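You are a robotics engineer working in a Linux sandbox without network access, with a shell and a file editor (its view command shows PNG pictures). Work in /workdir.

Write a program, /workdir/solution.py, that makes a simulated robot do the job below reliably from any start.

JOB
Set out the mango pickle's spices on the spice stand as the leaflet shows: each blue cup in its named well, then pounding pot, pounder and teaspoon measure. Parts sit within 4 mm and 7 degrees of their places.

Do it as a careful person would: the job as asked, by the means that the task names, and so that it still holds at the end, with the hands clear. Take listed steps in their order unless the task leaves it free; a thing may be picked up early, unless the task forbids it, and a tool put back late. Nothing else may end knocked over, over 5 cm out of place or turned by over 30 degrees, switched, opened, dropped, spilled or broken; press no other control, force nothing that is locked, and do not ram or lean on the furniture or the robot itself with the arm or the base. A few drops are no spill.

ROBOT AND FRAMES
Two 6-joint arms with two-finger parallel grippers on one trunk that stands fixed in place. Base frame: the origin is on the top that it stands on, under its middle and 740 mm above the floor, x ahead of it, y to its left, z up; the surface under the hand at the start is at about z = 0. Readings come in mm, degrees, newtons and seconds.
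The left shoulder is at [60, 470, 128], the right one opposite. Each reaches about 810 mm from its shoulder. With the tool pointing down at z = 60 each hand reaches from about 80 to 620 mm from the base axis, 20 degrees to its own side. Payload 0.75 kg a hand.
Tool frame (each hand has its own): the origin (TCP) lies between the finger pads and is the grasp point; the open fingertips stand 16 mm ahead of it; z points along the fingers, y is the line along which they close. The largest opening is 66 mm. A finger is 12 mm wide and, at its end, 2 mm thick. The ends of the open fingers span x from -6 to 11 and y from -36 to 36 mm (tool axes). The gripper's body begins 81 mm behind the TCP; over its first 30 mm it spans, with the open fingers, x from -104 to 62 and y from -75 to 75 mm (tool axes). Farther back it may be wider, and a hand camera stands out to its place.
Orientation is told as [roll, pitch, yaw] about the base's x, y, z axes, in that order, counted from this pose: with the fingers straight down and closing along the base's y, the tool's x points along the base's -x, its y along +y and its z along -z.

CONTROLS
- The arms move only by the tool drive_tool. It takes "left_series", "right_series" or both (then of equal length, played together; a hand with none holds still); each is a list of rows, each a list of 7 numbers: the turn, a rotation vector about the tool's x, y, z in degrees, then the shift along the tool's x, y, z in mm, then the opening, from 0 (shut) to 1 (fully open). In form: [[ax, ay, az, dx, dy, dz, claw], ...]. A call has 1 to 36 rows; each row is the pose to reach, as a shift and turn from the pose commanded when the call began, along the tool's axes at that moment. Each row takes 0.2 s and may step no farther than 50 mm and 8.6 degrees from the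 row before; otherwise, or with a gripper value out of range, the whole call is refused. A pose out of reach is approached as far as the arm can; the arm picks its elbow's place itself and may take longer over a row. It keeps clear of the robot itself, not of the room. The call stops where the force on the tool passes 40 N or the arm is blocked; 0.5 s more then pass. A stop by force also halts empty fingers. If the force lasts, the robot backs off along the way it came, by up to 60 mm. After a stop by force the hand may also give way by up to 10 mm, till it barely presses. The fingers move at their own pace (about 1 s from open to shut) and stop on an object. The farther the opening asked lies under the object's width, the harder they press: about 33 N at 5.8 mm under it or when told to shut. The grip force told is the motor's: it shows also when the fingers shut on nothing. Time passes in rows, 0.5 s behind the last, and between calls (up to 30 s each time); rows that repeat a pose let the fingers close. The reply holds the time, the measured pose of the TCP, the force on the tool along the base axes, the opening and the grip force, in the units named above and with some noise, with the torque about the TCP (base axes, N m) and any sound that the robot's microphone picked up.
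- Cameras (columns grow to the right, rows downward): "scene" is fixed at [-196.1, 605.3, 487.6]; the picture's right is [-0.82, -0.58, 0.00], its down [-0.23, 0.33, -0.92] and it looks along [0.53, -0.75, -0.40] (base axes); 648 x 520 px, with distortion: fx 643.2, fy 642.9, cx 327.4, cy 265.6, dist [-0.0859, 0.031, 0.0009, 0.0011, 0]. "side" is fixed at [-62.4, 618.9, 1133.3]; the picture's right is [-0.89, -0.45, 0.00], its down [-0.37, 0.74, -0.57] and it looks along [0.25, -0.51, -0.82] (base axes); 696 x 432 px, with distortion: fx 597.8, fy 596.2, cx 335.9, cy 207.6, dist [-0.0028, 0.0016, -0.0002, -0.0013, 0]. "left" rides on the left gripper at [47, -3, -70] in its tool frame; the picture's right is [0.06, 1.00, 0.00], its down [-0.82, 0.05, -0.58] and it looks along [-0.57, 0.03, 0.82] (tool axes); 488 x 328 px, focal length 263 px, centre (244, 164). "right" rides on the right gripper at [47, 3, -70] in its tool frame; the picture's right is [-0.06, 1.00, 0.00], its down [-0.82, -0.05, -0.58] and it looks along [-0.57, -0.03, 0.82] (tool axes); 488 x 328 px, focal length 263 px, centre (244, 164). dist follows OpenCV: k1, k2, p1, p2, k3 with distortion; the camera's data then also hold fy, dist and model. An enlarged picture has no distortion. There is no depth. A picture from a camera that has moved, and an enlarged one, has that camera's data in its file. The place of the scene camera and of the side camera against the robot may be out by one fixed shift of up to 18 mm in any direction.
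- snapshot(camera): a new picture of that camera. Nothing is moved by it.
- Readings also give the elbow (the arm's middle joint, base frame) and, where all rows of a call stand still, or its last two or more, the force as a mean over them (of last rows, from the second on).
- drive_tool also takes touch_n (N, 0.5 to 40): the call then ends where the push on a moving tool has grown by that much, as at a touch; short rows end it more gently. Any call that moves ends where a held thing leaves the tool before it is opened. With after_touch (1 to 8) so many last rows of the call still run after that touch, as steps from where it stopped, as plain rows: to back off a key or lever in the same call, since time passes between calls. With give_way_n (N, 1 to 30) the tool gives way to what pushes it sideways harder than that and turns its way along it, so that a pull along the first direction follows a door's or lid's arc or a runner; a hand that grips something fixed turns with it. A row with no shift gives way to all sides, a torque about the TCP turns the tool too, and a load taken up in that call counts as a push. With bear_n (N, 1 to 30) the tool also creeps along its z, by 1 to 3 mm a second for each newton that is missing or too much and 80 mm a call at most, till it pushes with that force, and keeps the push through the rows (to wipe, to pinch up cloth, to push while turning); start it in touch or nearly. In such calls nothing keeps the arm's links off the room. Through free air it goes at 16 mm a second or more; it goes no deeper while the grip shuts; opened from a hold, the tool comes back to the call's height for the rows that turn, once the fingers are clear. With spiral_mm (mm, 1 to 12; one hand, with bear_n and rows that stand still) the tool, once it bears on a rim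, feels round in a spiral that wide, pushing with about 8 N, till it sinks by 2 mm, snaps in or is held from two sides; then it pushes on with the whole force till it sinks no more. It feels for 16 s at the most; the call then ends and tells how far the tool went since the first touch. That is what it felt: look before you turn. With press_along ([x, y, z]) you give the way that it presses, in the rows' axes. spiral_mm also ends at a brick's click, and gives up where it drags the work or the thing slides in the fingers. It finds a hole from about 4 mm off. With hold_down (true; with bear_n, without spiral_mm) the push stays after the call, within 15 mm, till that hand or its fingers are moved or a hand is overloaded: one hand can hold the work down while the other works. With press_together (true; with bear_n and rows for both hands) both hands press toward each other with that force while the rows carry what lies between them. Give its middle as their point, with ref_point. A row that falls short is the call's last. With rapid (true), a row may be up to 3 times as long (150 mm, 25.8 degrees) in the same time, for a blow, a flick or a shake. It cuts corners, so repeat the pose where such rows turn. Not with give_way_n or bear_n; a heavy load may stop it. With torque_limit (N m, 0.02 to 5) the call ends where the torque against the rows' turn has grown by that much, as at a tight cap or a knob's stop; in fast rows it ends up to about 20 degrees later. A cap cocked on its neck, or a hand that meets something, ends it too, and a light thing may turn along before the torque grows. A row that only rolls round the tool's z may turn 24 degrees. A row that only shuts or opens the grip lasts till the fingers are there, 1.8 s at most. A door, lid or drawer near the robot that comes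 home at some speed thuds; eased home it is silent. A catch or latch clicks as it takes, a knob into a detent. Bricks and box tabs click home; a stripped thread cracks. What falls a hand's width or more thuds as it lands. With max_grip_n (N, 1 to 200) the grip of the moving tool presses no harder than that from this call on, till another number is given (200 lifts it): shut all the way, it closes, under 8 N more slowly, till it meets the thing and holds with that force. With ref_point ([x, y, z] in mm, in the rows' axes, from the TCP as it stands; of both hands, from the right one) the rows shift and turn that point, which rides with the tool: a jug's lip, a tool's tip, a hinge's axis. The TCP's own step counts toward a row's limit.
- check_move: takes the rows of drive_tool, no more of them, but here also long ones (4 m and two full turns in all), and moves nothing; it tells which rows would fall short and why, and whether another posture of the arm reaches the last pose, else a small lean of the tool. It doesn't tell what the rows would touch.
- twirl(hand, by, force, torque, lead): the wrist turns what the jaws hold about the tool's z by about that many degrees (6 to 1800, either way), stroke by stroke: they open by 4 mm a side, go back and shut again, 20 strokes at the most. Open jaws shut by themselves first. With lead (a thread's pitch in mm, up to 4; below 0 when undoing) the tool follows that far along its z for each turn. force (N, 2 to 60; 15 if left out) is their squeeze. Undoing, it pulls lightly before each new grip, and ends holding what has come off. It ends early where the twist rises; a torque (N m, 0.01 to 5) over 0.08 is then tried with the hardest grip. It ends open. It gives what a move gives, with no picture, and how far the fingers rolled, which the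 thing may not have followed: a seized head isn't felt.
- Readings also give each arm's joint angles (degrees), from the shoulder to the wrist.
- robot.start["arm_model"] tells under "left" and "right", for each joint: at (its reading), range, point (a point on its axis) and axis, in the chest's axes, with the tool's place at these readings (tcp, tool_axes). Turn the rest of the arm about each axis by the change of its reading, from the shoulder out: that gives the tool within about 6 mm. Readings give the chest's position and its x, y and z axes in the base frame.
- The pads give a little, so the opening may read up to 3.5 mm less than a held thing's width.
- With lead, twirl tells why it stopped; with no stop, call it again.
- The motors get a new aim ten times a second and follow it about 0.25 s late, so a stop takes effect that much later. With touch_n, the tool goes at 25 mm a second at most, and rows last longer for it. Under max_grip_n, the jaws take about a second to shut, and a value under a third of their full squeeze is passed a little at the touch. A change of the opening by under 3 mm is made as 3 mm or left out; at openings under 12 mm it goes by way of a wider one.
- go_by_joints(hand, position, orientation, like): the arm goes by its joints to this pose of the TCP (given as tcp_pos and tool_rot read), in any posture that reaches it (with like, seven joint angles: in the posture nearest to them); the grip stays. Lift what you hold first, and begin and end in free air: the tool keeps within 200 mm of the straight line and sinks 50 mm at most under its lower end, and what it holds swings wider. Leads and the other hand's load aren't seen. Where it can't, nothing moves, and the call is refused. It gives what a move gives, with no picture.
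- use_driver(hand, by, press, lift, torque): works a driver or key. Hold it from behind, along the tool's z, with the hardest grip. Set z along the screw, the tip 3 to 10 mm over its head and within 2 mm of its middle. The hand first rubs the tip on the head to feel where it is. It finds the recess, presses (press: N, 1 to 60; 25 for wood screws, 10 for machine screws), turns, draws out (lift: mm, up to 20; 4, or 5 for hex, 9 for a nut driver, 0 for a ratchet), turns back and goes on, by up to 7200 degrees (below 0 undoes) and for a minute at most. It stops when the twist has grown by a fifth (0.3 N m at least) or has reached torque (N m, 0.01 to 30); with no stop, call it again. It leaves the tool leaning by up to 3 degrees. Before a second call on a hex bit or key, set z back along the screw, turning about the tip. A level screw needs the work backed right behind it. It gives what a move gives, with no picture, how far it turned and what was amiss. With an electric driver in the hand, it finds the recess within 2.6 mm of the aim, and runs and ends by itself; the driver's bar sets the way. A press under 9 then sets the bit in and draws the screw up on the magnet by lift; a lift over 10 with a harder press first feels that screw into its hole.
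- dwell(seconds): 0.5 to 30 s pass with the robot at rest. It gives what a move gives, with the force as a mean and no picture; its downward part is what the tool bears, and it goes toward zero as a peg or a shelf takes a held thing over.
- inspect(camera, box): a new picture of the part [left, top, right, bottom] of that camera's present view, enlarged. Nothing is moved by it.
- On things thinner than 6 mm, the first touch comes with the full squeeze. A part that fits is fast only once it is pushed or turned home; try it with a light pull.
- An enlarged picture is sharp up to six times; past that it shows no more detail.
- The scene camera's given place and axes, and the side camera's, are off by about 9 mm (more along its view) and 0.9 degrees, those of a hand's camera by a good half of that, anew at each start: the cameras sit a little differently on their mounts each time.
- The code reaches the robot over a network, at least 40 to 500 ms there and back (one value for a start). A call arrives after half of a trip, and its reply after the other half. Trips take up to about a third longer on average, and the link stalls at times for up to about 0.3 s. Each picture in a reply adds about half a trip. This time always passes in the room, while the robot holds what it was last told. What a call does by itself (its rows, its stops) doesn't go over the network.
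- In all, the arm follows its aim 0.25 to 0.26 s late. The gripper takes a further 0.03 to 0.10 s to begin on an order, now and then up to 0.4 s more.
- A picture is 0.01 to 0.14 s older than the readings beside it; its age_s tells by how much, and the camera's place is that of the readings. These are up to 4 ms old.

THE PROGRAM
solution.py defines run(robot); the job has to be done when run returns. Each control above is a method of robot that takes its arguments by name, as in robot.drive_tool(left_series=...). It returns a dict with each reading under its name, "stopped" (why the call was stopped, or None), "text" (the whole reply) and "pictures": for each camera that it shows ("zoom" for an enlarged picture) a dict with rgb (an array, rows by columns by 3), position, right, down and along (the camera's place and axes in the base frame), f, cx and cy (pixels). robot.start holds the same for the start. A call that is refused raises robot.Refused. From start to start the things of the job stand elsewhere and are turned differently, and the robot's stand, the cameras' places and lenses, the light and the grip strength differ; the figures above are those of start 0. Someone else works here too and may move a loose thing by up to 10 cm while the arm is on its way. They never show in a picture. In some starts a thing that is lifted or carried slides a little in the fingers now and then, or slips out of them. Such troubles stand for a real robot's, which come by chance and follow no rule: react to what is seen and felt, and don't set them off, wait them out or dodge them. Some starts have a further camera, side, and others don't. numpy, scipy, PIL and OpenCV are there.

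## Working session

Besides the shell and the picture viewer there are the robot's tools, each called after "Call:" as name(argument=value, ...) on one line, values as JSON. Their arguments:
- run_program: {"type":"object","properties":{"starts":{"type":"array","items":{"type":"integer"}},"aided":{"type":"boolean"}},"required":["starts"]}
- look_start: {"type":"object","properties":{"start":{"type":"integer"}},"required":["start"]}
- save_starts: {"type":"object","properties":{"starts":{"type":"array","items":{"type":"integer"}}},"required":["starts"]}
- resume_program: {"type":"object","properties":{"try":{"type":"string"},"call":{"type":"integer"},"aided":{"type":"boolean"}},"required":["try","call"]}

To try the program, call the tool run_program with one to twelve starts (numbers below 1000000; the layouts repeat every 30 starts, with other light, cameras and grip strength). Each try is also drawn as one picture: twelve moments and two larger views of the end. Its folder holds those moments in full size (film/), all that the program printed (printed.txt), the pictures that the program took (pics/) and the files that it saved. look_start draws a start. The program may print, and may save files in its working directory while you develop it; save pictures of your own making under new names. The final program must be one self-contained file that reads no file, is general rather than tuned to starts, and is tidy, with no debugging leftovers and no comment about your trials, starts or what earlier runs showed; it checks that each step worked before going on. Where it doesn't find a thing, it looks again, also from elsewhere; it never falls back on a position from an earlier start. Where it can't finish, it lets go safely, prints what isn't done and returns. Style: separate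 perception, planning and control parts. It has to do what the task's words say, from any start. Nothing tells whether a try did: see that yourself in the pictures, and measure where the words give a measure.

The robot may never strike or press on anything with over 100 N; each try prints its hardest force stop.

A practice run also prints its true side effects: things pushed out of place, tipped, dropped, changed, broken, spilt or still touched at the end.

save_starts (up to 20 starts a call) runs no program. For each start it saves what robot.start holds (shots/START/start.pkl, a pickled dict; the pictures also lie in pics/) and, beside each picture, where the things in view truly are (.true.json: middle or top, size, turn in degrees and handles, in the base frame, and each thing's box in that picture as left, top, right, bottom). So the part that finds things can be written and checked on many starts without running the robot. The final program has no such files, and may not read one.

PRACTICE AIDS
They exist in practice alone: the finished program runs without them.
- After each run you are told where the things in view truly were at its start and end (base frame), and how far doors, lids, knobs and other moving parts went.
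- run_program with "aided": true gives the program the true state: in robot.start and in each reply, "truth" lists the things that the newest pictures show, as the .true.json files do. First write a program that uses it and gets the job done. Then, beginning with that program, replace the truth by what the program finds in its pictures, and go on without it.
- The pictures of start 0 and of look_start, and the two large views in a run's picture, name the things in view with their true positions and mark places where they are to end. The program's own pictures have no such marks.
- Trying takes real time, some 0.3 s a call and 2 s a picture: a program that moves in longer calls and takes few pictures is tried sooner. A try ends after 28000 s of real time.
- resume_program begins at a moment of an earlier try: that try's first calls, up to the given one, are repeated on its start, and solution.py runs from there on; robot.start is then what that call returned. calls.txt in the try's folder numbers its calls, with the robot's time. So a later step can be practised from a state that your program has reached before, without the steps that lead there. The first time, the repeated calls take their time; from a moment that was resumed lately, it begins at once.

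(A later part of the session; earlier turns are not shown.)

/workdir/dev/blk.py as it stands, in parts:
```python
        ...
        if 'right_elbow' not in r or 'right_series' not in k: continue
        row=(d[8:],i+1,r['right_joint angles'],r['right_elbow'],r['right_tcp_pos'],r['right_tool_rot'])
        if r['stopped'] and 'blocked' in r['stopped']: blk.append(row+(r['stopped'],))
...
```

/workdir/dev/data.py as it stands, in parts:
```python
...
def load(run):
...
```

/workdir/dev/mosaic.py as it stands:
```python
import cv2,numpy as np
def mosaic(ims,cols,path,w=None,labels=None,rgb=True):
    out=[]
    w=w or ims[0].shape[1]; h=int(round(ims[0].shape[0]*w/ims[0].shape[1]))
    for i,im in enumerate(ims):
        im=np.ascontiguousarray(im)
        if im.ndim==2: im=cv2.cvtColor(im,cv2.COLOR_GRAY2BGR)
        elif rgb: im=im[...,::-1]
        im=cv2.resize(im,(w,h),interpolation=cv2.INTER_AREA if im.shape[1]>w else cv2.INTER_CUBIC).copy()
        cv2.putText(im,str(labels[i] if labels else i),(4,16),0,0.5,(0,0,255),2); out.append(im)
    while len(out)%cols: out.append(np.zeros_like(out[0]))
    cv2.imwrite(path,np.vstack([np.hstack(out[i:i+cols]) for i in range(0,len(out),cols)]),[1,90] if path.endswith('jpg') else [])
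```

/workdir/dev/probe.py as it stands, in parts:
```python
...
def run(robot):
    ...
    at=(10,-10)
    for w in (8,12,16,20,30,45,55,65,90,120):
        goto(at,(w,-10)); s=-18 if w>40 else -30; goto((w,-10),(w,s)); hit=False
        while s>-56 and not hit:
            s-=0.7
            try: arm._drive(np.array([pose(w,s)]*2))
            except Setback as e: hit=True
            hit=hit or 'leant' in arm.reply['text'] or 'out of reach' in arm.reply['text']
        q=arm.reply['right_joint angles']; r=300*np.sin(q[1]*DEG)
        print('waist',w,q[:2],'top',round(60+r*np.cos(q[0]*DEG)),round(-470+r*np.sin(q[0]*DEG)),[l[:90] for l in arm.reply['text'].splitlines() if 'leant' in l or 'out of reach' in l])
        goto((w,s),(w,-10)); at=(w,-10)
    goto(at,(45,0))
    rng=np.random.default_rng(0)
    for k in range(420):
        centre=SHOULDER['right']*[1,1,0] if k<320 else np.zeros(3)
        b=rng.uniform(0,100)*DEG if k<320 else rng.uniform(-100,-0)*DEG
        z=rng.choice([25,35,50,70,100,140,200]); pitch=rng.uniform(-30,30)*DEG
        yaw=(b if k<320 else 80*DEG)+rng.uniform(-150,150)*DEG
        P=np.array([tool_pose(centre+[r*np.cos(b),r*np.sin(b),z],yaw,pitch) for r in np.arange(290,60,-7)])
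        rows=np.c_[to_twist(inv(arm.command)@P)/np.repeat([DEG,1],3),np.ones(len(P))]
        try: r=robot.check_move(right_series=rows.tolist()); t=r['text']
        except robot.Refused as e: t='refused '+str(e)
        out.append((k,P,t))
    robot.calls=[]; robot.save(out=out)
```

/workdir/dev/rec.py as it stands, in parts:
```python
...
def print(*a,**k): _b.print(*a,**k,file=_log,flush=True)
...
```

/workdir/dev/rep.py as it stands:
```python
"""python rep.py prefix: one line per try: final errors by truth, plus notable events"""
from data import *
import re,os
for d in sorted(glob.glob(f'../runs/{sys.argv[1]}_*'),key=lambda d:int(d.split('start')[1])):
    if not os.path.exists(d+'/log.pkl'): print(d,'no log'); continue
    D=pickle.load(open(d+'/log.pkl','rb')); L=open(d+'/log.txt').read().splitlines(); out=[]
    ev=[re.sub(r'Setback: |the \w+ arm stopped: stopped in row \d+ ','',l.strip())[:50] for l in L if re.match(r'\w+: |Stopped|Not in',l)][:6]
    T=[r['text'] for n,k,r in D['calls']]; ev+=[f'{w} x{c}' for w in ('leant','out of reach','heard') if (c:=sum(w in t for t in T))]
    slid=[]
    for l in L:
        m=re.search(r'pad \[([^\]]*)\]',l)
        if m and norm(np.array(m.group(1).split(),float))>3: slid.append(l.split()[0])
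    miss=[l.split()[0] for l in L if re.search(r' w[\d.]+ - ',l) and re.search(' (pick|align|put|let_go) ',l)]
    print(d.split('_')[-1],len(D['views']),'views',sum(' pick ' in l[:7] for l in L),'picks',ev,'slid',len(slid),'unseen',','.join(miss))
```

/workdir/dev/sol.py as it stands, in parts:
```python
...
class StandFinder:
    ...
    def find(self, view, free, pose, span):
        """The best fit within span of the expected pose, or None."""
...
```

Call:
run_program(starts=[345,349,354,337,348,355,359,346,331])

```text
start 345: the program ran to its end; ended at 504 s after 283 calls; force stops 0; side effects: none; picture: runs/021_start345/film.png
truly, at the start (base frame, mm): turmeric cup middle [76.0, -271.0, 26.0], turned -162.0 degrees; chilli cup middle [205.0, -302.0, 26.0], turned 19.0 degrees; hing cup middle [54.0, 273.0, 25.0], turned 56.0 degrees; mustard cup middle [156.0, 185.0, 26.0], turned 107.0 degrees; salt cup middle [79.0, 188.0, 26.0], turned -164.0 degrees; brass pounding pot middle [200.0, -222.0, 33.0], turned -90.0 degrees; brass pounder middle [220.0, 268.0, 61.0], turned -90.0 degrees; teaspoon measure middle [277.0, -271.0, 16.0], turned -90.0 degrees; spice stand leaflet middle [457.0, 25.0, 133.0], turned -90.0 degrees
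truly, at the end (base frame, mm): turmeric cup middle [158.0, 78.0, 48.0], turned -90.0 degrees; chilli cup middle [218.0, 48.0, 48.0], turned -90.0 degrees; hing cup middle [243.0, -18.0, 48.0], turned -90.0 degrees; mustard cup middle [219.0, -80.0, 48.0], turned -89.0 degrees; salt cup middle [159.0, -113.0, 48.0], turned -90.0 degrees; brass pounding pot middle [149.0, -16.0, 55.0], turned -91.0 degrees; brass pounder middle [102.0, 62.0, 71.0], turned -90.0 degrees; teaspoon measure middle [102.0, -84.0, 48.0], turned -90.0 degrees
pictures 87 calls 283

start 349: the program ran to its end; ended at 552 s after 317 calls; force stops 0; side effects: none; picture: runs/021_start349/film.png
truly, at the start (base frame, mm): turmeric cup middle [69.0, -311.0, 26.0], turned 58.0 degrees; chilli cup middle [185.0, -309.0, 26.0], turned -101.0 degrees; hing cup middle [108.0, 268.0, 26.0], turned -92.0 degrees; mustard cup middle [236.0, 208.0, 26.0], turned 88.0 degrees; salt cup middle [108.0, 183.0, 26.0], turned -74.0 degrees; brass pounding pot middle [160.0, -217.0, 33.0], turned 36.0 degrees; brass pounder middle [220.0, 268.0, 61.0], turned -90.0 degrees; teaspoon measure middle [276.0, -262.0, 16.0], turned -90.0 degrees; spice stand leaflet middle [440.0, 86.0, 133.0], turned -94.0 degrees
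truly, at the end (base frame, mm): turmeric cup middle [158.0, 79.0, 48.0], turned -90.0 degrees; chilli cup middle [219.0, 47.0, 48.0], turned -91.0 degrees; hing cup middle [244.0, -16.0, 48.0], turned -91.0 degrees; mustard cup middle [219.0, -81.0, 48.0], turned -88.0 degrees; salt cup middle [158.0, -113.0, 48.0], turned -90.0 degrees; brass pounding pot middle [147.0, -18.0, 55.0], turned 37.0 degrees; brass pounder middle [103.0, 61.0, 71.0], turned -90.0 degrees; teaspoon measure middle [103.0, -84.0, 48.0], turned -90.0 degrees; spice stand leaflet middle [440.0, 86.0, 133.0], turned -94.0 degrees
pictures 97 calls 317

start 354: the program ran to its end; ended at 629 s after 359 calls; force stops 0; side effects: none; picture: runs/021_start354/film.png
truly, at the start (base frame, mm): turmeric cup middle [172.0, -353.0, 26.0], turned -112.0 degrees; chilli cup middle [245.0, -342.0, 26.0], turned -5.0 degrees; hing cup middle [244.0, 230.0, 26.0], turned -96.0 degrees; mustard cup middle [379.0, 226.0, 26.0], turned -106.0 degrees; salt cup middle [172.0, 125.0, 26.0], turned 175.0 degrees; brass pounding pot middle [220.0, -272.0, 33.0], turned 173.0 degrees; brass pounder middle [320.0, 218.0, 61.0], turned -90.0 degrees; teaspoon measure middle [376.0, -312.0, 16.0], turned -90.0 degrees; spice stand middle [280.0, -67.0, 29.0], turned -90.0 degrees; spice work board middle [280.0, -67.0, 14.0], turned -90.0 degrees; spice stand leaflet middle [559.0, -86.0, 133.0], turned -86.0 degrees
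truly, at the end (base frame, mm): turmeric cup middle [257.0, 29.0, 48.0], turned -89.0 degrees; chilli cup middle [318.0, -4.0, 48.0], turned -91.0 degrees; hing cup middle [343.0, -67.0, 48.0], turned -90.0 degrees; mustard cup middle [319.0, -130.0, 48.0], turned -88.0 degrees; salt cup middle [259.0, -163.0, 48.0], turned -90.0 degrees; brass pounding pot middle [249.0, -66.0, 55.0], turned 172.0 degrees; brass pounder middle [202.0, 11.0, 71.0], turned -90.0 degrees; teaspoon measure middle [202.0, -133.0, 48.0], turned -90.0 degrees; steel tray middle [160.0, 705.0, 11.0], turned -90.0 degrees; spice stand middle [280.0, -67.0, 29.0], turned -90.0 degrees; spice stand leaflet middle [559.0, -86.0, 133.0], turned -86.0 degrees; spice work board middle [280.0, -67.0, 14.0], turned -90.0 degrees
pictures 116 calls 359

start 337: the program ran to its end; ended at 585 s after 322 calls; force stops 0; side effects: none; picture: runs/021_start337/film.png
truly, at the start (base frame, mm): turmeric cup middle [81.0, -286.0, 26.0], turned -136.0 degrees; chilli cup middle [185.0, -309.0, 26.0], turned -101.0 degrees; hing cup middle [81.0, 287.0, 26.0], turned -91.0 degrees; mustard cup middle [192.0, 183.0, 26.0], turned -83.0 degrees; salt cup middle [108.0, 183.0, 26.0], turned -74.0 degrees; brass pounding pot middle [197.0, -239.0, 33.0], turned 2.0 degrees; brass pounder middle [220.0, 268.0, 61.0], turned -90.0 degrees; teaspoon measure middle [276.0, -262.0, 16.0], turned -90.0 degrees; spice stand leaflet middle [455.0, -104.0, 133.0], turned -94.0 degrees
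truly, at the end (base frame, mm): turmeric cup middle [158.0, 78.0, 48.0], turned -90.0 degrees; chilli cup middle [220.0, 47.0, 48.0], turned -91.0 degrees; hing cup middle [243.0, -17.0, 48.0], turned -91.0 degrees; mustard cup middle [219.0, -81.0, 48.0], turned -90.0 degrees; salt cup middle [158.0, -113.0, 48.0], turned -89.0 degrees; brass pounding pot middle [148.0, -17.0, 55.0], turned 0.0 degrees; brass pounder middle [101.0, 61.0, 71.0], turned -90.0 degrees; teaspoon measure middle [102.0, -83.0, 48.0], turned -90.0 degrees; spice stand leaflet middle [455.0, -104.0, 133.0], turned -94.0 degrees
pictures 96 calls 322

start 348: the program ran to its end; ended at 566 s after 330 calls; force stops 0; side effects: none; picture: runs/021_start348/film.png
truly, at the start (base frame, mm): turmeric cup middle [63.0, -308.0, 26.0], turned 160.0 degrees; chilli cup middle [208.0, -299.0, 26.0], turned -49.0 degrees; hing cup middle [88.0, 264.0, 26.0], turned 31.0 degrees; mustard cup middle [192.0, 183.0, 26.0], turned -83.0 degrees; salt cup middle [108.0, 183.0, 26.0], turned -74.0 degrees; brass pounding pot middle [74.0, -210.0, 33.0], turned 67.0 degrees; brass pounder middle [220.0, 268.0, 61.0], turned -90.0 degrees; teaspoon measure middle [276.0, -262.0, 16.0], turned -90.0 degrees
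truly, at the end (base frame, mm): turmeric cup middle [158.0, 78.0, 48.0], turned -89.0 degrees; chilli cup middle [220.0, 47.0, 48.0], turned -90.0 degrees; hing cup middle [245.0, -17.0, 48.0], turned -89.0 degrees; mustard cup middle [219.0, -82.0, 48.0], turned -89.0 degrees; salt cup middle [158.0, -114.0, 48.0], turned -90.0 degrees; brass pounding pot middle [148.0, -16.0, 55.0], turned 67.0 degrees; brass pounder middle [102.0, 61.0, 71.0], turned -90.0 degrees; teaspoon measure middle [103.0, -82.0, 48.0], turned -90.0 degrees
pictures 100 calls 330

start 355: the program ran to its end; ended at 792 s after 463 calls; force stops 0; side effects: none; picture: runs/021_start355/film.png
truly, at the start (base frame, mm): turmeric cup middle [91.0, -230.0, 26.0], turned -45.0 degrees; chilli cup middle [234.0, -300.0, 26.0], turned 27.0 degrees; hing cup middle [108.0, 268.0, 26.0], turned -92.0 degrees; mustard cup middle [291.0, 239.0, 26.0], turned 92.0 degrees; salt cup middle [77.0, 159.0, 26.0], turned -169.0 degrees; brass pounding pot middle [258.0, -217.0, 33.0], turned -21.0 degrees; brass pounder middle [220.0, 268.0, 61.0], turned -90.0 degrees; teaspoon measure middle [74.0, -314.0, 16.0], turned -11.0 degrees
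truly, at the end (base frame, mm): turmeric cup middle [158.0, 78.0, 48.0], turned -92.0 degrees; chilli cup middle [220.0, 48.0, 48.0], turned -89.0 degrees; hing cup middle [243.0, -17.0, 48.0], turned -92.0 degrees; mustard cup middle [219.0, -80.0, 48.0], turned -90.0 degrees; salt cup middle [158.0, -111.0, 48.0], turned -90.0 degrees; brass pounding pot middle [149.0, -16.0, 55.0], turned -21.0 degrees; brass pounder middle [102.0, 62.0, 71.0], turned -90.0 degrees; teaspoon measure middle [74.0, -314.0, 16.0], turned -11.0 degrees
pictures 118 calls 463

start 359: the program ran to its end; ended at 723 s after 410 calls; force stops 0; side effects: none; picture: runs/021_start359/film.png
truly, at the start (base frame, mm): turmeric cup middle [71.0, -243.0, 26.0], turned -34.0 degrees; chilli cup middle [80.0, -324.0, 26.0], turned -74.0 degrees; hing cup middle [157.0, 182.0, 26.0], turned -94.0 degrees; mustard cup middle [294.0, 282.0, 26.0], turned -87.0 degrees; salt cup middle [268.0, 207.0, 26.0], turned -28.0 degrees; brass pounding pot middle [163.0, -315.0, 33.0], turned -169.0 degrees; brass pounder middle [220.0, 268.0, 61.0], turned -90.0 degrees; teaspoon measure middle [276.0, -262.0, 16.0], turned -90.0 degrees; spice stand leaflet middle [445.0, -57.0, 133.0], turned -97.0 degrees
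truly, at the end (base frame, mm): turmeric cup middle [158.0, 79.0, 48.0], turned -90.0 degrees; chilli cup middle [219.0, 48.0, 48.0], turned -89.0 degrees; hing cup middle [244.0, -16.0, 48.0], turned -88.0 degrees; mustard cup middle [219.0, -81.0, 48.0], turned -91.0 degrees; salt cup middle [159.0, -113.0, 48.0], turned -92.0 degrees; brass pounding pot middle [148.0, -16.0, 55.0], turned -170.0 degrees; brass pounder middle [103.0, 61.0, 71.0], turned -90.0 degrees; teaspoon measure middle [102.0, -83.0, 48.0], turned -90.0 degrees; spice stand leaflet middle [445.0, -57.0, 133.0], turned -97.0 degrees
pictures 115 calls 410

start 346: the program ran to its end; ended at 588 s after 325 calls; force stops 0; side effects: none; picture: runs/021_start346/film.png
truly, at the start (base frame, mm): turmeric cup middle [67.0, -248.0, 26.0], turned -176.0 degrees; chilli cup middle [144.0, -318.0, 26.0], turned -167.0 degrees; hing cup middle [276.0, 281.0, 26.0], turned 108.0 degrees; mustard cup middle [80.0, 268.0, 26.0], turned -26.0 degrees; salt cup middle [93.0, 162.0, 26.0], turned 103.0 degrees; brass pounding pot middle [208.0, -243.0, 33.0], turned -79.0 degrees; brass pounder middle [220.0, 268.0, 61.0], turned -90.0 degrees; teaspoon measure middle [276.0, -262.0, 16.0], turned -90.0 degrees; spice stand leaflet middle [450.0, -92.0, 133.0], turned -90.0 degrees
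truly, at the end (base frame, mm): turmeric cup middle [158.0, 79.0, 48.0], turned -89.0 degrees; chilli cup middle [219.0, 47.0, 48.0], turned -90.0 degrees; hing cup middle [243.0, -16.0, 48.0], turned -89.0 degrees; mustard cup middle [219.0, -81.0, 48.0], turned -92.0 degrees; salt cup middle [158.0, -112.0, 48.0], turned -91.0 degrees; brass pounding pot middle [148.0, -16.0, 55.0], turned -79.0 degrees; brass pounder middle [102.0, 61.0, 71.0], turned -90.0 degrees; teaspoon measure middle [102.0, -85.0, 48.0], turned -90.0 degrees; spice stand leaflet middle [450.0, -92.0, 133.0], turned -90.0 degrees
pictures 91 calls 325

start 331: the program ran to its end; ended at 695 s after 419 calls; force stops 0; side effects: none; picture: runs/021_start331/film.png
truly, at the start (base frame, mm): turmeric cup middle [258.0, -272.0, 26.0], turned -110.0 degrees; chilli cup middle [335.0, -359.0, 26.0], turned -101.0 degrees; hing cup middle [284.0, 212.0, 26.0], turned 5.0 degrees; mustard cup middle [366.0, 140.0, 26.0], turned -95.0 degrees; salt cup middle [229.0, 119.0, 26.0], turned -158.0 degrees; brass pounding pot middle [388.0, -273.0, 33.0], turned 140.0 degrees; brass pounder middle [370.0, 218.0, 61.0], turned -90.0 degrees; teaspoon measure middle [446.0, -366.0, 16.0], turned 169.0 degrees; spice stand middle [330.0, -67.0, 29.0], turned -90.0 degrees; spice work board middle [330.0, -67.0, 14.0], turned -90.0 degrees; spice stand leaflet middle [592.0, -9.0, 133.0], turned -95.0 degrees
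truly, at the end (base frame, mm): turmeric cup middle [308.0, 28.0, 48.0], turned -93.0 degrees; chilli cup middle [369.0, -3.0, 48.0], turned -91.0 degrees; hing cup middle [393.0, -67.0, 48.0], turned -90.0 degrees; mustard cup middle [369.0, -131.0, 48.0], turned -88.0 degrees; salt cup middle [309.0, -161.0, 48.0], turned -89.0 degrees; brass pounding pot middle [298.0, -67.0, 55.0], turned 140.0 degrees; brass pounder middle [252.0, 11.0, 71.0], turned -90.0 degrees; teaspoon measure middle [252.0, -132.0, 48.0], turned -90.0 degrees; spice stand middle [330.0, -67.0, 29.0], turned -90.0 degrees; spice work board middle [330.0, -67.0, 14.0], turned -90.0 degrees
pictures 115 calls 419
```

```bash
cd /workdir/dev && python rep.py 021; grep -n -A200 '== spoon' ../runs/021_start355/log.txt | cut -c1-200 | head -80
```

```text
start331 115 views 14 picks ['(right hand): the held thing left the tool; the co', '(left hand): the held thing left the tool; the com', 'it is not where it was.'] slid 0 unseen 95
start337 96 views 9 picks [] slid 1 unseen 
start345 87 views 8 picks [] slid 1 unseen 
start346 91 views 9 picks [] slid 1 unseen 
start348 100 views 9 picks [] slid 5 unseen 
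start349 97 views 9 picks ['it is not where it was.'] slid 0 unseen 
start354 116 views 11 picks [] slid 0 unseen 
start355 118 views 20 picks ['(left hand): the held thing left the tool; the com', 'the right hand fell short.', 'the right hand fell short.', 'the right hand fell short.', 'the right hand fell short.', 'the right hand fell short.', 'out of reach x17'] slid 8 unseen 108,110,112,114,116
start359 115 views 11 picks [] slid 2 unseen 
141:== spoon
142- pick right spoon tool [170.6 30.0 0.0]
143-101 c349 r pick       reg 0/0.00 n8 w36.3 S [-106.8 -295.8 8.2] yaw 169.5 lean 0.0
144-102 c358 r pick       reg 0/0.00 n8 w36.3 S [-106.6 -295.9 8.8] yaw 170.0 lean 5.6
145-Setback: the right hand fell short.
146- pick right spoon tool [170.5 29.5 0.9]
147-103 c368 r pick       reg 0/0.00 n8 w36.1 S [-106.9 -294.9 8.5] yaw 169.5 lean 4.1
148-Setback: the right hand fell short.
149- pick right spoon tool [166.6 37.8 -4.5]
150-104 c377 r pick       reg 0/0.00 n8 w36.1 S [-106.8 -295.4 9.5] yaw 170.1 lean 5.3
151-Setback: the right hand fell short.
152- pick right spoon tool [168.6 30.2 -2.6]
153-105 c385 r pick       reg 0/0.00 n8 w36.1 S [-106.9 -294.1 8.7] yaw 169.6 lean 6.3
154-Setback: the right hand fell short.
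155- pick right spoon tool [165.4 33.6 -7.4]
156-106 c400 r pick       reg 0/0.00 n8 w36.1 S [-107.1 -295.9 8.3] yaw 169.4 lean 0.0
157-107 c409 r pick       reg 0/0.00 n8 w36.1 S [-106.7 -296.0 9.4] yaw 170.0 lean 5.3
158-Setback: the right hand fell short.
159- pick right spoon tool [-9.8 -29.7 -0.4]
160-108 c418 r pick       reg 0/0.00 n8 w36.1 - [-106.7 -296.0 9.4] yaw 170.0 lean 5.3
161-Setback: it is not where it was.
162-109 c423 r locate     reg 0/0.00 n8 w66.0 S [-106.4 -296.3 8.5] yaw 169.3 lean 0.0
163- pick right spoon tool [-10.7 -30.0 -0.0]
164-110 c429 r pick       reg 0/0.00 n8 w36.1 - [-106.4 -296.3 8.5] yaw 169.3 lean 0.0
165-Setback: it is not where it was.
166-111 c434 r locate     reg 0/0.00 n8 w66.0 S [-106.0 -296.2 8.2] yaw 169.4 lean 0.0
167- pick right spoon tool [-10.6 -30.0 -0.0]
168-112 c437 r pick       reg 0/0.00 n8 w36.1 - [-106.0 -296.2 8.2] yaw 169.4 lean 0.0
169-Setback: it is not where it was.
170-113 c442 r locate     reg 0/0.00 n8 w66.0 S [-106.3 -296.2 8.2] yaw 169.4 lean 0.0
171- pick right spoon tool [-10.6 -30.0 0.0]
172-114 c446 r pick       reg 0/0.00 n8 w36.1 - [-106.3 -296.2 8.2] yaw 169.4 lean 0.0
173-Setback: it is not where it was.
174-115 c451 r locate     reg 0/0.00 n8 w66.0 S [-106.1 -296.4 8.3] yaw 169.4 lean 0.0
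175- pick right spoon tool [-10.6 -30.0 -0.0]
176-116 c454 r pick       reg 0/0.00 n8 w36.1 - [-106.1 -296.4 8.3] yaw 169.4 lean 0.0
177-Setback: it is not where it was.
178-117 c459 r locate     reg 0/0.00 n8 w66.0 S [-106.2 -296.2 8.4] yaw 169.4 lean 0.0
179-Setback: the spoon could not be brought to its place.
180-Not in place: spoon.
```

```bash
cd /workdir/dev && cat data.py show.py | head -60; python - <<'E'
from data import *
D=pickle.load(open('../runs/021_start355/log.pkl','rb'))
for i in range(340,412):
    n,k,r=D['calls'][i]
    t=r['text']
    j=t.find('out of reach')
    print(i,n,len(k.get('right_series',[])),r.get('right_tcp_pos'),r.get('right_tool_rot'),r.get('right_joint angles'), '' if j<0 else '\n      '+t[max(0,j-80):j+260].replace('\n',' | '))
E
```

```text
from sol import *
import pickle,glob,time,sys
from mosaic import mosaic
np.set_printoptions(linewidth=220,suppress=True,precision=2)
RUNS=['007_start0']+[f'010_start{s}' for s in(1,3,5,7)]+[f'011_start{s}' for s in(2,20,26,44,71,109)]
def short(n):
    r=[k for k in ORDER if k in n.replace('pounding','')]; return r[0] if r else None
def true_pose(t,c):
    n=short(t['name']); return upright((*(np.array(t['centre'][:2])-c),t['foot_top_z'][0]),(t['yaw']+(180 if n=='spoon' else 90))*DEG)
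def load(run):
    D=pickle.load(open(f'../runs/{run}/log.pkl','rb')); alls=[t for _,_,r in [(0,0,D['start'])]+D['calls'] for t in r.get('truth') or []]
    c=np.array([t for t in alls if t['name']=='brass pounder'][0]['centre'][:2])-[40,285]
    truth={}
    for t in alls[::-1]:
        if short(t['name']): truth[short(t['name'])]=true_pose(t,c)
    out=[]
    for d in D['views']:
        r=D['calls'][d['call']][2]; p=r['pictures'][d['hand']]; v=View(d['hand'],p,d['reading'],d['opening']); v.pose=d['pose']; v.mask_fingers(d['mount'])
        for t in r['truth']:
            if short(t['name']): truth[short(t['name'])]=true_pose(t,c)
        v.truth=dict(truth); v.tag=d['tag']; v.raw=p['rgb']; v.ok=d['ok']; out.append(v)
    return out
def dots(im,uv,col,k=1,r=1):
    for u in uv:
        if abs(u).max()<2000: cv2.circle(im,tuple(np.round((u+.5)*k-.5).astype(int)),r,col,-1)
def load_tinted(run):
    V=load(run)
    for h in HANDS:
        w=np.median(np.vstack([board_colours(v) for v in V if v.hand==h]),0)
        for v in V:
            if v.hand==h: tint_view(v,w)
    return V
"""python show.py run idx,idx,... [width]: pictures of a traced run with the believed outlines"""
from data import *
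def views(run):
    D=pickle.load(open(f'../runs/{run}/log.pkl','rb')); out=[]; truth={}; k=0
    for d in D['views']:
        r=D['calls'][d['call']][2]; p=r['pictures'][d['hand']]; v=View(d['hand'],p,d['reading'],d['opening']); v.pose=d['pose']; v.mask_fingers(d['mount']); v.raw=p['rgb']; v.d=d; v.tag=d['tag']
        for t in r.get('truth') or []:
            if short(t['name']): truth[short(t['name'])]=t
        v.truth=dict(truth); v.c=D['c']; out.append(v)
    return out
def overlay(v,k=1.5):
    im=cv2.resize(v.raw,None,fx=k,fy=k,interpolation=cv2.INTER_CUBIC)
    dots(im,v.pixels(stand_edges(v.pose[:3,3])[0]),(0,255,255),k,1 if k>2 else 0)
    for n,p,g,seen in v.d['after']:
        pts=outline(SHAPES[n],(inv(p)@v.pose)[:3,3])[0]; dots(im,v.pixels(carry(p,pts)),(0,255,0) if seen else (255,0,255),k,1)
    return im
if __name__=='__main__':
    V=views(sys.argv[1]); I=[int(i) for i in sys.argv[2].split(',')]; w=int(sys.argv[3]) if sys.argv[3:] else 610
    mosaic([overlay(V[i],w/488) for i in I],min(len(I),1850//w),'../view/a.jpg',w,[f"{i} {V[i].hand} {V[i].tag} {V[i].d['name']}" for i in I])
340 drive_tool 0 [330.9, -433.0, 253.1] [-2.5, -1.8, 0.2] [9.8, -17.0, 0.0, 103.1, -2.7, 92.6, 9.4] 
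341 drive_tool 6 [330.8, -433.0, 253.1] [-2.5, -1.8, 0.2] [9.8, -17.0, 0.0, 103.2, -2.7, 92.5, 9.4] 
342 drive_tool 17 [161.4, -323.1, 154.6] [-2.7, 16.9, 95.3] [67.0, -24.0, 0.0, 129.6, -10.3, 88.1, -27.2] 
343 drive_tool 16 [94.7, -308.2, 48.3] [-0.9, 31.5, 172.8] [111.9, -15.8, 0.0, 151.4, -31.1, 63.9, -42.4] 
344 drive_tool 4 [93.2, -305.9, 50.4] [-2.0, 30.9, 172.6] [112.2, -16.8, 0.0, 151.4, -31.2, 63.7, -42.3] 
345 drive_tool 4 [92.9, -306.0, 50.6] [-2.2, 31.1, 172.4] [112.5, -16.7, 0.0, 151.4, -31.3, 63.9, -41.9] 
346 drive_tool 4 [94.8, -307.4, 51.0] [-1.7, 31.2, 172.2] [111.9, -16.7, 0.0, 151.4, -31.1, 64.2, -42.3] 
347 drive_tool 4 [93.2, -306.9, 50.7] [-1.8, 31.2, 172.6] [112.5, -16.7, 0.0, 151.4, -31.1, 64.1, -42.1] 
348 snapshot 0 None None None 
349 drive_tool 4 [93.8, -307.2, 52.5] [-1.4, 31.5, 171.5] [112.1, -16.4, 0.0, 150.8, -30.7, 65.1, -41.9] 
350 drive_tool 4 [93.1, -305.6, 52.3] [-1.8, 31.3, 171.6] [112.1, -16.4, 0.0, 150.7, -30.9, 64.7, -41.9] 
351 drive_tool 6 [92.4, -305.5, 39.1] [-1.5, 31.2, 171.9] [112.1, -13.4, 0.0, 151.7, -31.7, 61.4, -39.9] 
      , 0.0, 151.7, -31.7, 61.4, -39.9] | right_elbow: [63.9, -480.9, 433.8] | right hand out of reach, approached as far as the arm can: row 3 (row 3: the arm would meet the robot's body; short by 5.0 mm and 0.0 degrees) | right joints allow a turn about the tool's z of: [0.0, -130.0] | chest position: [-0.0, 0.1, 127.9] | chest axes: [[1.0, 0.0, 0.0], 
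352 drive_tool 5 [92.5, -305.6, 38.7] [-1.4, 31.2, 172.0] [112.1, -13.3, 0.0, 151.7, -31.7, 61.3, -39.9] 
      , 0.0, 151.7, -31.7, 61.3, -39.9] | right_elbow: [64.1, -480.1, 433.8] | right hand out of reach, approached as far as the arm can: row 1 (row 1: the arm would meet the robot's body; short by 4.0 mm and 0.0 degrees) | right joints allow a turn about the tool's z of: [0.0, -130.0] | chest position: [-0.0, 0.1, 127.9] | chest axes: [[1.0, 0.0, 0.0], 
353 drive_tool 5 [92.6, -305.7, 38.6] [-1.4, 31.2, 172.0] [112.1, -13.3, 0.0, 151.8, -31.7, 61.3, -39.9] 
      , 0.0, 151.8, -31.7, 61.3, -39.9] | right_elbow: [64.1, -480.1, 433.8] | right hand out of reach, approached as far as the arm can: row 1 (row 1: the arm would meet the robot's body; short by 3.0 mm and 0.0 degrees) | right joints allow a turn about the tool's z of: [0.0, -130.0] | chest position: [-0.0, 0.1, 127.9] | chest axes: [[1.0, 0.0, 0.0], 
354 drive_tool 5 [92.6, -305.8, 38.6] [-1.4, 31.2, 172.0] [112.1, -13.3, 0.0, 151.8, -31.7, 61.3, -39.9] 
      , 0.0, 151.8, -31.7, 61.3, -39.9] | right_elbow: [64.1, -480.1, 433.8] | right hand out of reach, approached as far as the arm can: row 1 (row 1: the arm would meet the robot's body; short by 4.0 mm and 0.0 degrees) | right joints allow a turn about the tool's z of: [0.0, -130.0] | chest position: [-0.0, 0.1, 127.9] | chest axes: [[1.0, 0.0, 0.0], 
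355 drive_tool 5 [92.7, -305.5, 38.6] [-1.4, 31.2, 172.0] [112.1, -13.3, 0.0, 151.8, -31.7, 61.3, -39.9] 
      , 0.0, 151.8, -31.7, 61.3, -39.9] | right_elbow: [64.1, -480.1, 433.8] | right hand out of reach, approached as far as the arm can: row 1 (row 1: the arm would meet the robot's body; short by 4.0 mm and 0.0 degrees) | right joints allow a turn about the tool's z of: [0.0, -130.0] | chest position: [-0.0, 0.1, 127.9] | chest axes: [[1.0, 0.0, 0.0], 
356 drive_tool 5 [92.7, -305.6, 38.5] [-1.4, 31.2, 172.0] [112.1, -13.3, 0.0, 151.8, -31.7, 61.3, -39.9] 
      , 0.0, 151.8, -31.7, 61.3, -39.9] | right_elbow: [64.1, -480.1, 433.8] | right hand out of reach, approached as far as the arm can: row 1 (row 1: the arm would meet the robot's body; short by 3.0 mm and 0.0 degrees) | right joints allow a turn about the tool's z of: [0.0, -130.0] | chest position: [-0.0, 0.1, 127.9] | chest axes: [[1.0, 0.0, 0.0], 
357 snapshot 0 None None None 
358 drive_tool 5 [92.8, -305.8, 38.4] [-1.4, 31.3, 172.0] [112.1, -13.3, 0.0, 151.8, -31.7, 61.2, -39.9] 
      , 0.0, 151.8, -31.7, 61.2, -39.9] | right_elbow: [64.1, -480.1, 433.8] | right hand out of reach, approached as far as the arm can: row 2 (row 2: the arm would meet the robot's body; short by 7.0 mm and 3.0 degrees) | right joints allow a turn about the tool's z of: [0.0, -130.0] | chest position: [-0.0, 0.1, 127.9] | chest axes: [[1.0, 0.0, 0.0], 
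359 drive_tool 6 [92.6, -299.1, 38.5] [-2.8, 30.7, 172.0] [111.7, -13.3, 0.0, 151.5, -32.7, 60.0, -39.9] 
360 drive_tool 8 [93.7, -301.8, 85.0] [-2.1, 30.9, 172.1] [111.4, -22.1, 0.0, 147.1, -29.4, 71.8, -47.8] 
361 go_by_joints 0 [95.2, -306.1, 90.5] [-1.1, 31.4, 172.4] [111.4, -23.0, 0.0, 146.7, -28.9, 74.0, -48.8] 
362 drive_tool 6 [95.1, -305.6, 91.2] [-1.3, 31.3, 172.3] [111.4, -23.2, 0.0, 146.6, -28.9, 74.0, -48.8] 
363 drive_tool 5 [91.6, -302.8, 54.4] [-1.5, 30.4, 172.5] [111.6, -16.9, 0.0, 150.2, -30.3, 64.6, -43.8] 
364 drive_tool 4 [93.4, -304.2, 50.4] [-0.9, 30.7, 172.8] [111.2, -15.9, 0.0, 150.6, -30.6, 63.9, -43.7] 
365 drive_tool 4 [94.1, -304.9, 51.9] [-1.5, 30.4, 172.3] [111.1, -16.8, 0.0, 150.8, -30.6, 63.8, -43.6] 
366 drive_tool 4 [94.6, -304.3, 49.7] [-0.9, 30.6, 172.6] [110.7, -15.9, 0.0, 150.7, -30.7, 63.5, -43.8] 
367 snapshot 0 None None None 
368 drive_tool 4 [92.0, -305.6, 51.0] [-6.0, 33.9, 169.1] [116.2, -15.7, 0.0, 152.0, -34.0, 65.0, -34.2] 
369 drive_tool 6 [91.2, -304.4, 46.6] [-6.1, 33.5, 169.3] [116.1, -14.8, 0.0, 152.3, -34.3, 63.5, -33.7] 
      , 0.0, 152.3, -34.3, 63.5, -33.7] | right_elbow: [68.0, -487.0, 433.1] | right hand out of reach, approached as far as the arm can: row 2 (row 2: the arm would meet the robot's body; short by 7.0 mm and 0.0 degrees) | right joints allow a turn about the tool's z of: [0.0, -130.0] | chest position: [-0.0, 0.1, 127.9] | chest axes: [[1.0, 0.0, 0.0], 
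370 drive_tool 6 [92.2, -296.6, 48.4] [-8.1, 33.6, 169.2] [115.9, -14.7, 0.0, 152.0, -36.1, 62.7, -33.1] 
371 drive_tool 8 [94.5, -299.4, 97.2] [-7.7, 34.3, 168.8] [115.7, -23.6, 0.0, 147.2, -33.1, 74.7, -41.3] 
372 go_by_joints 0 [96.1, -303.3, 102.3] [-6.8, 34.8, 169.1] [115.7, -24.5, 0.0, 146.8, -32.7, 76.7, -42.4] 
373 drive_tool 6 [95.7, -303.0, 103.1] [-6.9, 34.7, 169.1] [115.8, -24.6, 0.0, 146.8, -32.7, 76.8, -42.5] 
374 drive_tool 5 [89.5, -303.5, 51.0] [-6.6, 38.0, 168.6] [119.5, -11.9, 0.0, 150.9, -35.7, 67.3, -29.5] 
375 drive_tool 4 [90.5, -304.4, 50.2] [-6.1, 38.6, 168.8] [119.5, -11.3, 0.0, 151.0, -35.8, 67.5, -29.4] 
376 snapshot 0 None None None 
377 drive_tool 4 [91.5, -304.3, 51.5] [-4.7, 35.8, 170.4] [117.0, -13.8, 0.0, 151.1, -34.4, 66.3, -34.2] 
378 drive_tool 6 [91.4, -303.5, 47.5] [-4.9, 35.7, 170.3] [117.0, -12.9, 0.0, 151.5, -34.9, 65.1, -33.3] 
      , 0.0, 151.5, -34.9, 65.1, -33.3] | right_elbow: [63.8, -478.0, 433.9] | right hand out of reach, approached as far as the arm can: row 2 (row 2: the arm would meet the robot's body; short by 5.0 mm and 0.0 degrees) | right joints allow a turn about the tool's z of: [0.0, -140.0] | chest position: [-0.0, 0.1, 127.9] | chest axes: [[1.0, 0.0, 0.0], 
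379 drive_tool 6 [92.0, -296.9, 48.6] [-6.5, 36.0, 170.3] [117.0, -12.7, 0.0, 151.1, -36.5, 64.5, -32.6] 
380 drive_tool 8 [92.8, -297.9, 96.6] [-6.2, 36.2, 170.3] [116.9, -21.5, 0.0, 146.5, -33.6, 75.8, -40.9] 
381 go_by_joints 0 [94.4, -301.9, 102.1] [-5.1, 36.8, 170.8] [116.9, -22.4, 0.0, 146.2, -33.1, 77.9, -42.2] 
382 drive_tool 6 [94.3, -301.6, 102.4] [-5.1, 36.7, 170.8] [116.9, -22.4, 0.0, 146.1, -33.1, 77.9, -42.2] 
383 drive_tool 5 [92.8, -304.7, 52.0] [-4.8, 31.3, 170.3] [113.4, -17.4, 0.0, 151.9, -32.4, 63.7, -38.9] 
384 snapshot 0 None None None 
385 drive_tool 4 [92.2, -304.4, 51.2] [-8.9, 34.9, 167.8] [118.0, -15.7, 0.0, 152.8, -35.9, 64.8, -30.6] 
386 drive_tool 4 [89.4, -305.2, 51.5] [-9.5, 34.2, 167.3] [118.7, -16.3, 0.0, 152.9, -35.5, 64.8, -29.9] 
387 drive_tool 4 [90.4, -302.8, 52.8] [-9.5, 34.4, 167.3] [118.2, -16.1, 0.0, 152.5, -35.8, 64.9, -30.4] 
388 drive_tool 4 [90.7, -304.2, 51.8] [-9.6, 34.4, 167.2] [118.4, -16.1, 0.0, 152.9, -35.9, 64.7, -29.9] 
389 drive_tool 6 [90.5, -304.7, 50.6] [-9.7, 34.3, 167.1] [118.4, -16.1, 0.0, 153.1, -35.9, 64.4, -29.7] 
      , 0.0, 153.1, -35.9, 64.4, -29.7] | right_elbow: [71.9, -492.9, 433.2] | right hand out of reach, approached as far as the arm can: row 1 (row 1: the arm would meet the robot's body; short by 4.0 mm and 0.0 degrees) | right joints allow a turn about the tool's z of: [0.0, -50.0] | chest position: [-0.0, 0.1, 127.9] | chest axes: [[1.0, 0.0, 0.0], [
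390 drive_tool 6 [90.3, -295.1, 53.4] [-11.7, 34.0, 167.5] [118.2, -16.2, 0.0, 152.5, -37.7, 63.5, -29.6] 
391 drive_tool 8 [91.8, -296.7, 103.9] [-11.5, 34.1, 167.6] [118.0, -25.6, 0.0, 147.4, -34.5, 75.2, -39.0] 
392 go_by_joints 0 [91.4, -296.9, 109.6] [-10.6, 34.5, 167.9] [118.0, -25.6, 0.0, 146.3, -34.1, 77.0, -40.1] 
393 drive_tool 6 [91.3, -296.6, 110.0] [-10.7, 34.5, 167.8] [118.0, -25.7, 0.0, 146.3, -34.0, 77.0, -40.1] 
394 drive_tool 5 [89.4, -304.7, 53.1] [-9.2, 34.4, 167.8] [118.7, -16.4, 0.0, 152.7, -35.5, 65.1, -30.6] 
395 drive_tool 4 [92.3, -304.5, 50.7] [-9.3, 34.7, 167.1] [118.0, -15.6, 0.0, 152.9, -36.0, 64.6, -29.9] 
396 drive_tool 4 [91.6, -305.4, 51.7] [-9.2, 34.7, 167.2] [118.2, -16.0, 0.0, 152.9, -35.8, 65.0, -30.1] 
397 drive_tool 4 [90.2, -303.8, 51.4] [-9.6, 34.0, 167.3] [118.2, -16.3, 0.0, 152.9, -35.7, 64.4, -30.2] 
398 drive_tool 4 [91.2, -305.0, 51.5] [-9.4, 34.5, 166.9] [118.2, -15.9, 0.0, 152.8, -35.7, 64.9, -29.8] 
399 snapshot 0 None None None 
400 drive_tool 5 [90.7, -302.1, 52.2] [-2.4, 35.5, 171.0] [115.6, -12.7, 0.0, 149.6, -33.1, 66.9, -36.5] 
401 drive_tool 4 [91.7, -305.2, 51.3] [-2.1, 36.1, 171.1] [115.9, -12.6, 0.0, 150.1, -33.2, 67.1, -36.0] 
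402 drive_tool 6 [91.3, -303.7, 44.3] [-2.2, 36.0, 171.2] [115.9, -10.8, 0.0, 150.4, -33.8, 65.4, -34.8] 
      , 0.0, 150.4, -33.8, 65.4, -34.8] | right_elbow: [59.0, -468.0, 434.2] | right hand out of reach, approached as far as the arm can: row 2 (row 2: the arm would meet the robot's body; short by 3.0 mm and 0.0 degrees) | right joints allow a turn about the tool's z of: [0.0, -140.0] | chest position: [-0.0, 0.1, 127.9] | chest axes: [[1.0, 0.0, 0.0], 
403 drive_tool 5 [91.4, -303.7, 44.2] [-2.1, 36.1, 171.2] [115.9, -10.8, 0.0, 150.4, -33.8, 65.3, -34.8] 
      , 0.0, 150.4, -33.8, 65.3, -34.8] | right_elbow: [59.0, -468.0, 434.2] | right hand out of reach, approached as far as the arm can: row 1 (row 1: the arm would meet the robot's body; short by 5.0 mm and 0.0 degrees) | right joints allow a turn about the tool's z of: [0.0, -140.0] | chest position: [-0.0, 0.1, 127.9] | chest axes: [[1.0, 0.0, 0.0], 
404 drive_tool 5 [91.4, -303.8, 44.1] [-2.1, 36.1, 171.2] [115.9, -10.8, 0.0, 150.4, -33.8, 65.3, -34.8] 
      , 0.0, 150.4, -33.8, 65.3, -34.8] | right_elbow: [59.0, -468.0, 434.2] | right hand out of reach, approached as far as the arm can: row 1 (row 1: the arm would meet the robot's body; short by 6.0 mm and 0.0 degrees) | right joints allow a turn about the tool's z of: [0.0, -140.0] | chest position: [-0.0, 0.1, 127.9] | chest axes: [[1.0, 0.0, 0.0], 
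405 drive_tool 5 [91.5, -303.9, 44.1] [-2.1, 36.1, 171.2] [115.9, -10.8, 0.0, 150.4, -33.8, 65.3, -34.8] 
      , 0.0, 150.4, -33.8, 65.3, -34.8] | right_elbow: [59.0, -468.0, 434.2] | right hand out of reach, approached as far as the arm can: row 1 (row 1: the arm would meet the robot's body; short by 5.0 mm and 0.0 degrees) | right joints allow a turn about the tool's z of: [0.0, -140.0] | chest position: [-0.0, 0.1, 127.9] | chest axes: [[1.0, 0.0, 0.0], 
406 drive_tool 5 [91.5, -304.0, 44.0] [-2.1, 36.1, 171.2] [115.9, -10.8, 0.0, 150.5, -33.8, 65.3, -34.7] 
      , 0.0, 150.5, -33.8, 65.3, -34.7] | right_elbow: [59.0, -468.0, 434.2] | right hand out of reach, approached as far as the arm can: row 1 (row 1: the arm would meet the robot's body; short by 5.0 mm and 0.0 degrees) | right joints allow a turn about the tool's z of: [0.0, -140.0] | chest position: [-0.0, 0.1, 127.9] | chest axes: [[1.0, 0.0, 0.0], 
407 drive_tool 5 [91.5, -304.1, 44.0] [-2.1, 36.1, 171.2] [115.9, -10.8, 0.0, 150.5, -33.8, 65.3, -34.7] 
      , 0.0, 150.5, -33.8, 65.3, -34.7] | right_elbow: [59.0, -468.0, 434.2] | right hand out of reach, approached as far as the arm can: row 1 (row 1: the arm would meet the robot's body; short by 5.0 mm and 0.0 degrees) | right joints allow a turn about the tool's z of: [0.0, -140.0] | chest position: [-0.0, 0.1, 127.9] | chest axes: [[1.0, 0.0, 0.0], 
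408 snapshot 0 None None None 
409 drive_tool 5 [91.8, -304.6, 43.8] [-2.1, 36.1, 171.1] [115.9, -10.8, 0.0, 150.6, -33.8, 65.3, -34.5] 
      , 0.0, 150.6, -33.8, 65.3, -34.5] | right_elbow: [59.0, -468.0, 434.2] | right hand out of reach, approached as far as the arm can: row 1 (row 1: the arm would meet the robot's body; short by 4.0 mm and 1.0 degrees) | right joints allow a turn about the tool's z of: [0.0, -140.0] | chest position: [-0.0, 0.1, 127.9] | chest axes: [[1.0, 0.0, 0.0], 
410 drive_tool 6 [91.0, -298.8, 43.9] [-3.3, 35.7, 171.2] [115.8, -10.8, 0.0, 150.3, -34.7, 64.4, -34.5] 
411 drive_tool 8 [91.2, -300.4, 91.4] [-2.6, 35.9, 171.3] [115.7, -19.4, 0.0, 145.8, -31.7, 76.0, -42.5] 
```

```bash
cd /workdir/dev && python show.py 021_start355 101,102,108,109 4 2>&1 | tail -3
```

```text
(no output)
```

View /workdir/view/a.jpg

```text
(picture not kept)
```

```bash
cd /workdir/dev && python show.py 021_start355 101,102,108,109 800 2>&1 | tail -3; ls; ls ../runs | tail -30
```

```text
base0.py
blk.pkl
blk.py
body.py
body2.py
body3.py
body4.py
cups.pkl
data.py
e1.py
e2.py
e3.py
e4.py
e5.py
e6.py
ed.py
fing.py
finger.pkl
fit0.py
fit1.py
fit2.py
fit3.py
fit4.py
fr1.py
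g.pkl
kin0.py
m1.py
m2.py
mosaic.py
p1.py
p2.py
p3.py
pegs.py
poses.pkl
poses1.pkl
poses2.pkl
probe.py
q1.py
rec.py
rect.py
rep.py
s1.py
s2.py
s3.py
s4.py
s5.py
s6.py
show.py
slips.py
sol.py
sway.py
t1.py
t10.py
t11.py
t2.py
t3.py
t4.py
t5.py
t6.py
t7.py
t8.py
t9.py
top.py
trace.py
v1.py
y1.py
z1.py
z2.py
z3.py
z4.py
z5.py
z6.py
018_start0
018_start1
018_start10
018_start11
018_start2
018_start4
018_start6
018_start9
019_start307
019_start312
019_start314
019_start315
019_start316
019_start318
019_start319
019_start321
019_start322
019_start324
019_start328
019_start329
020_start19
021_start331
021_start337
021_start345
021_start346
021_start348
021_start349
021_start354
021_start355
021_start359
```

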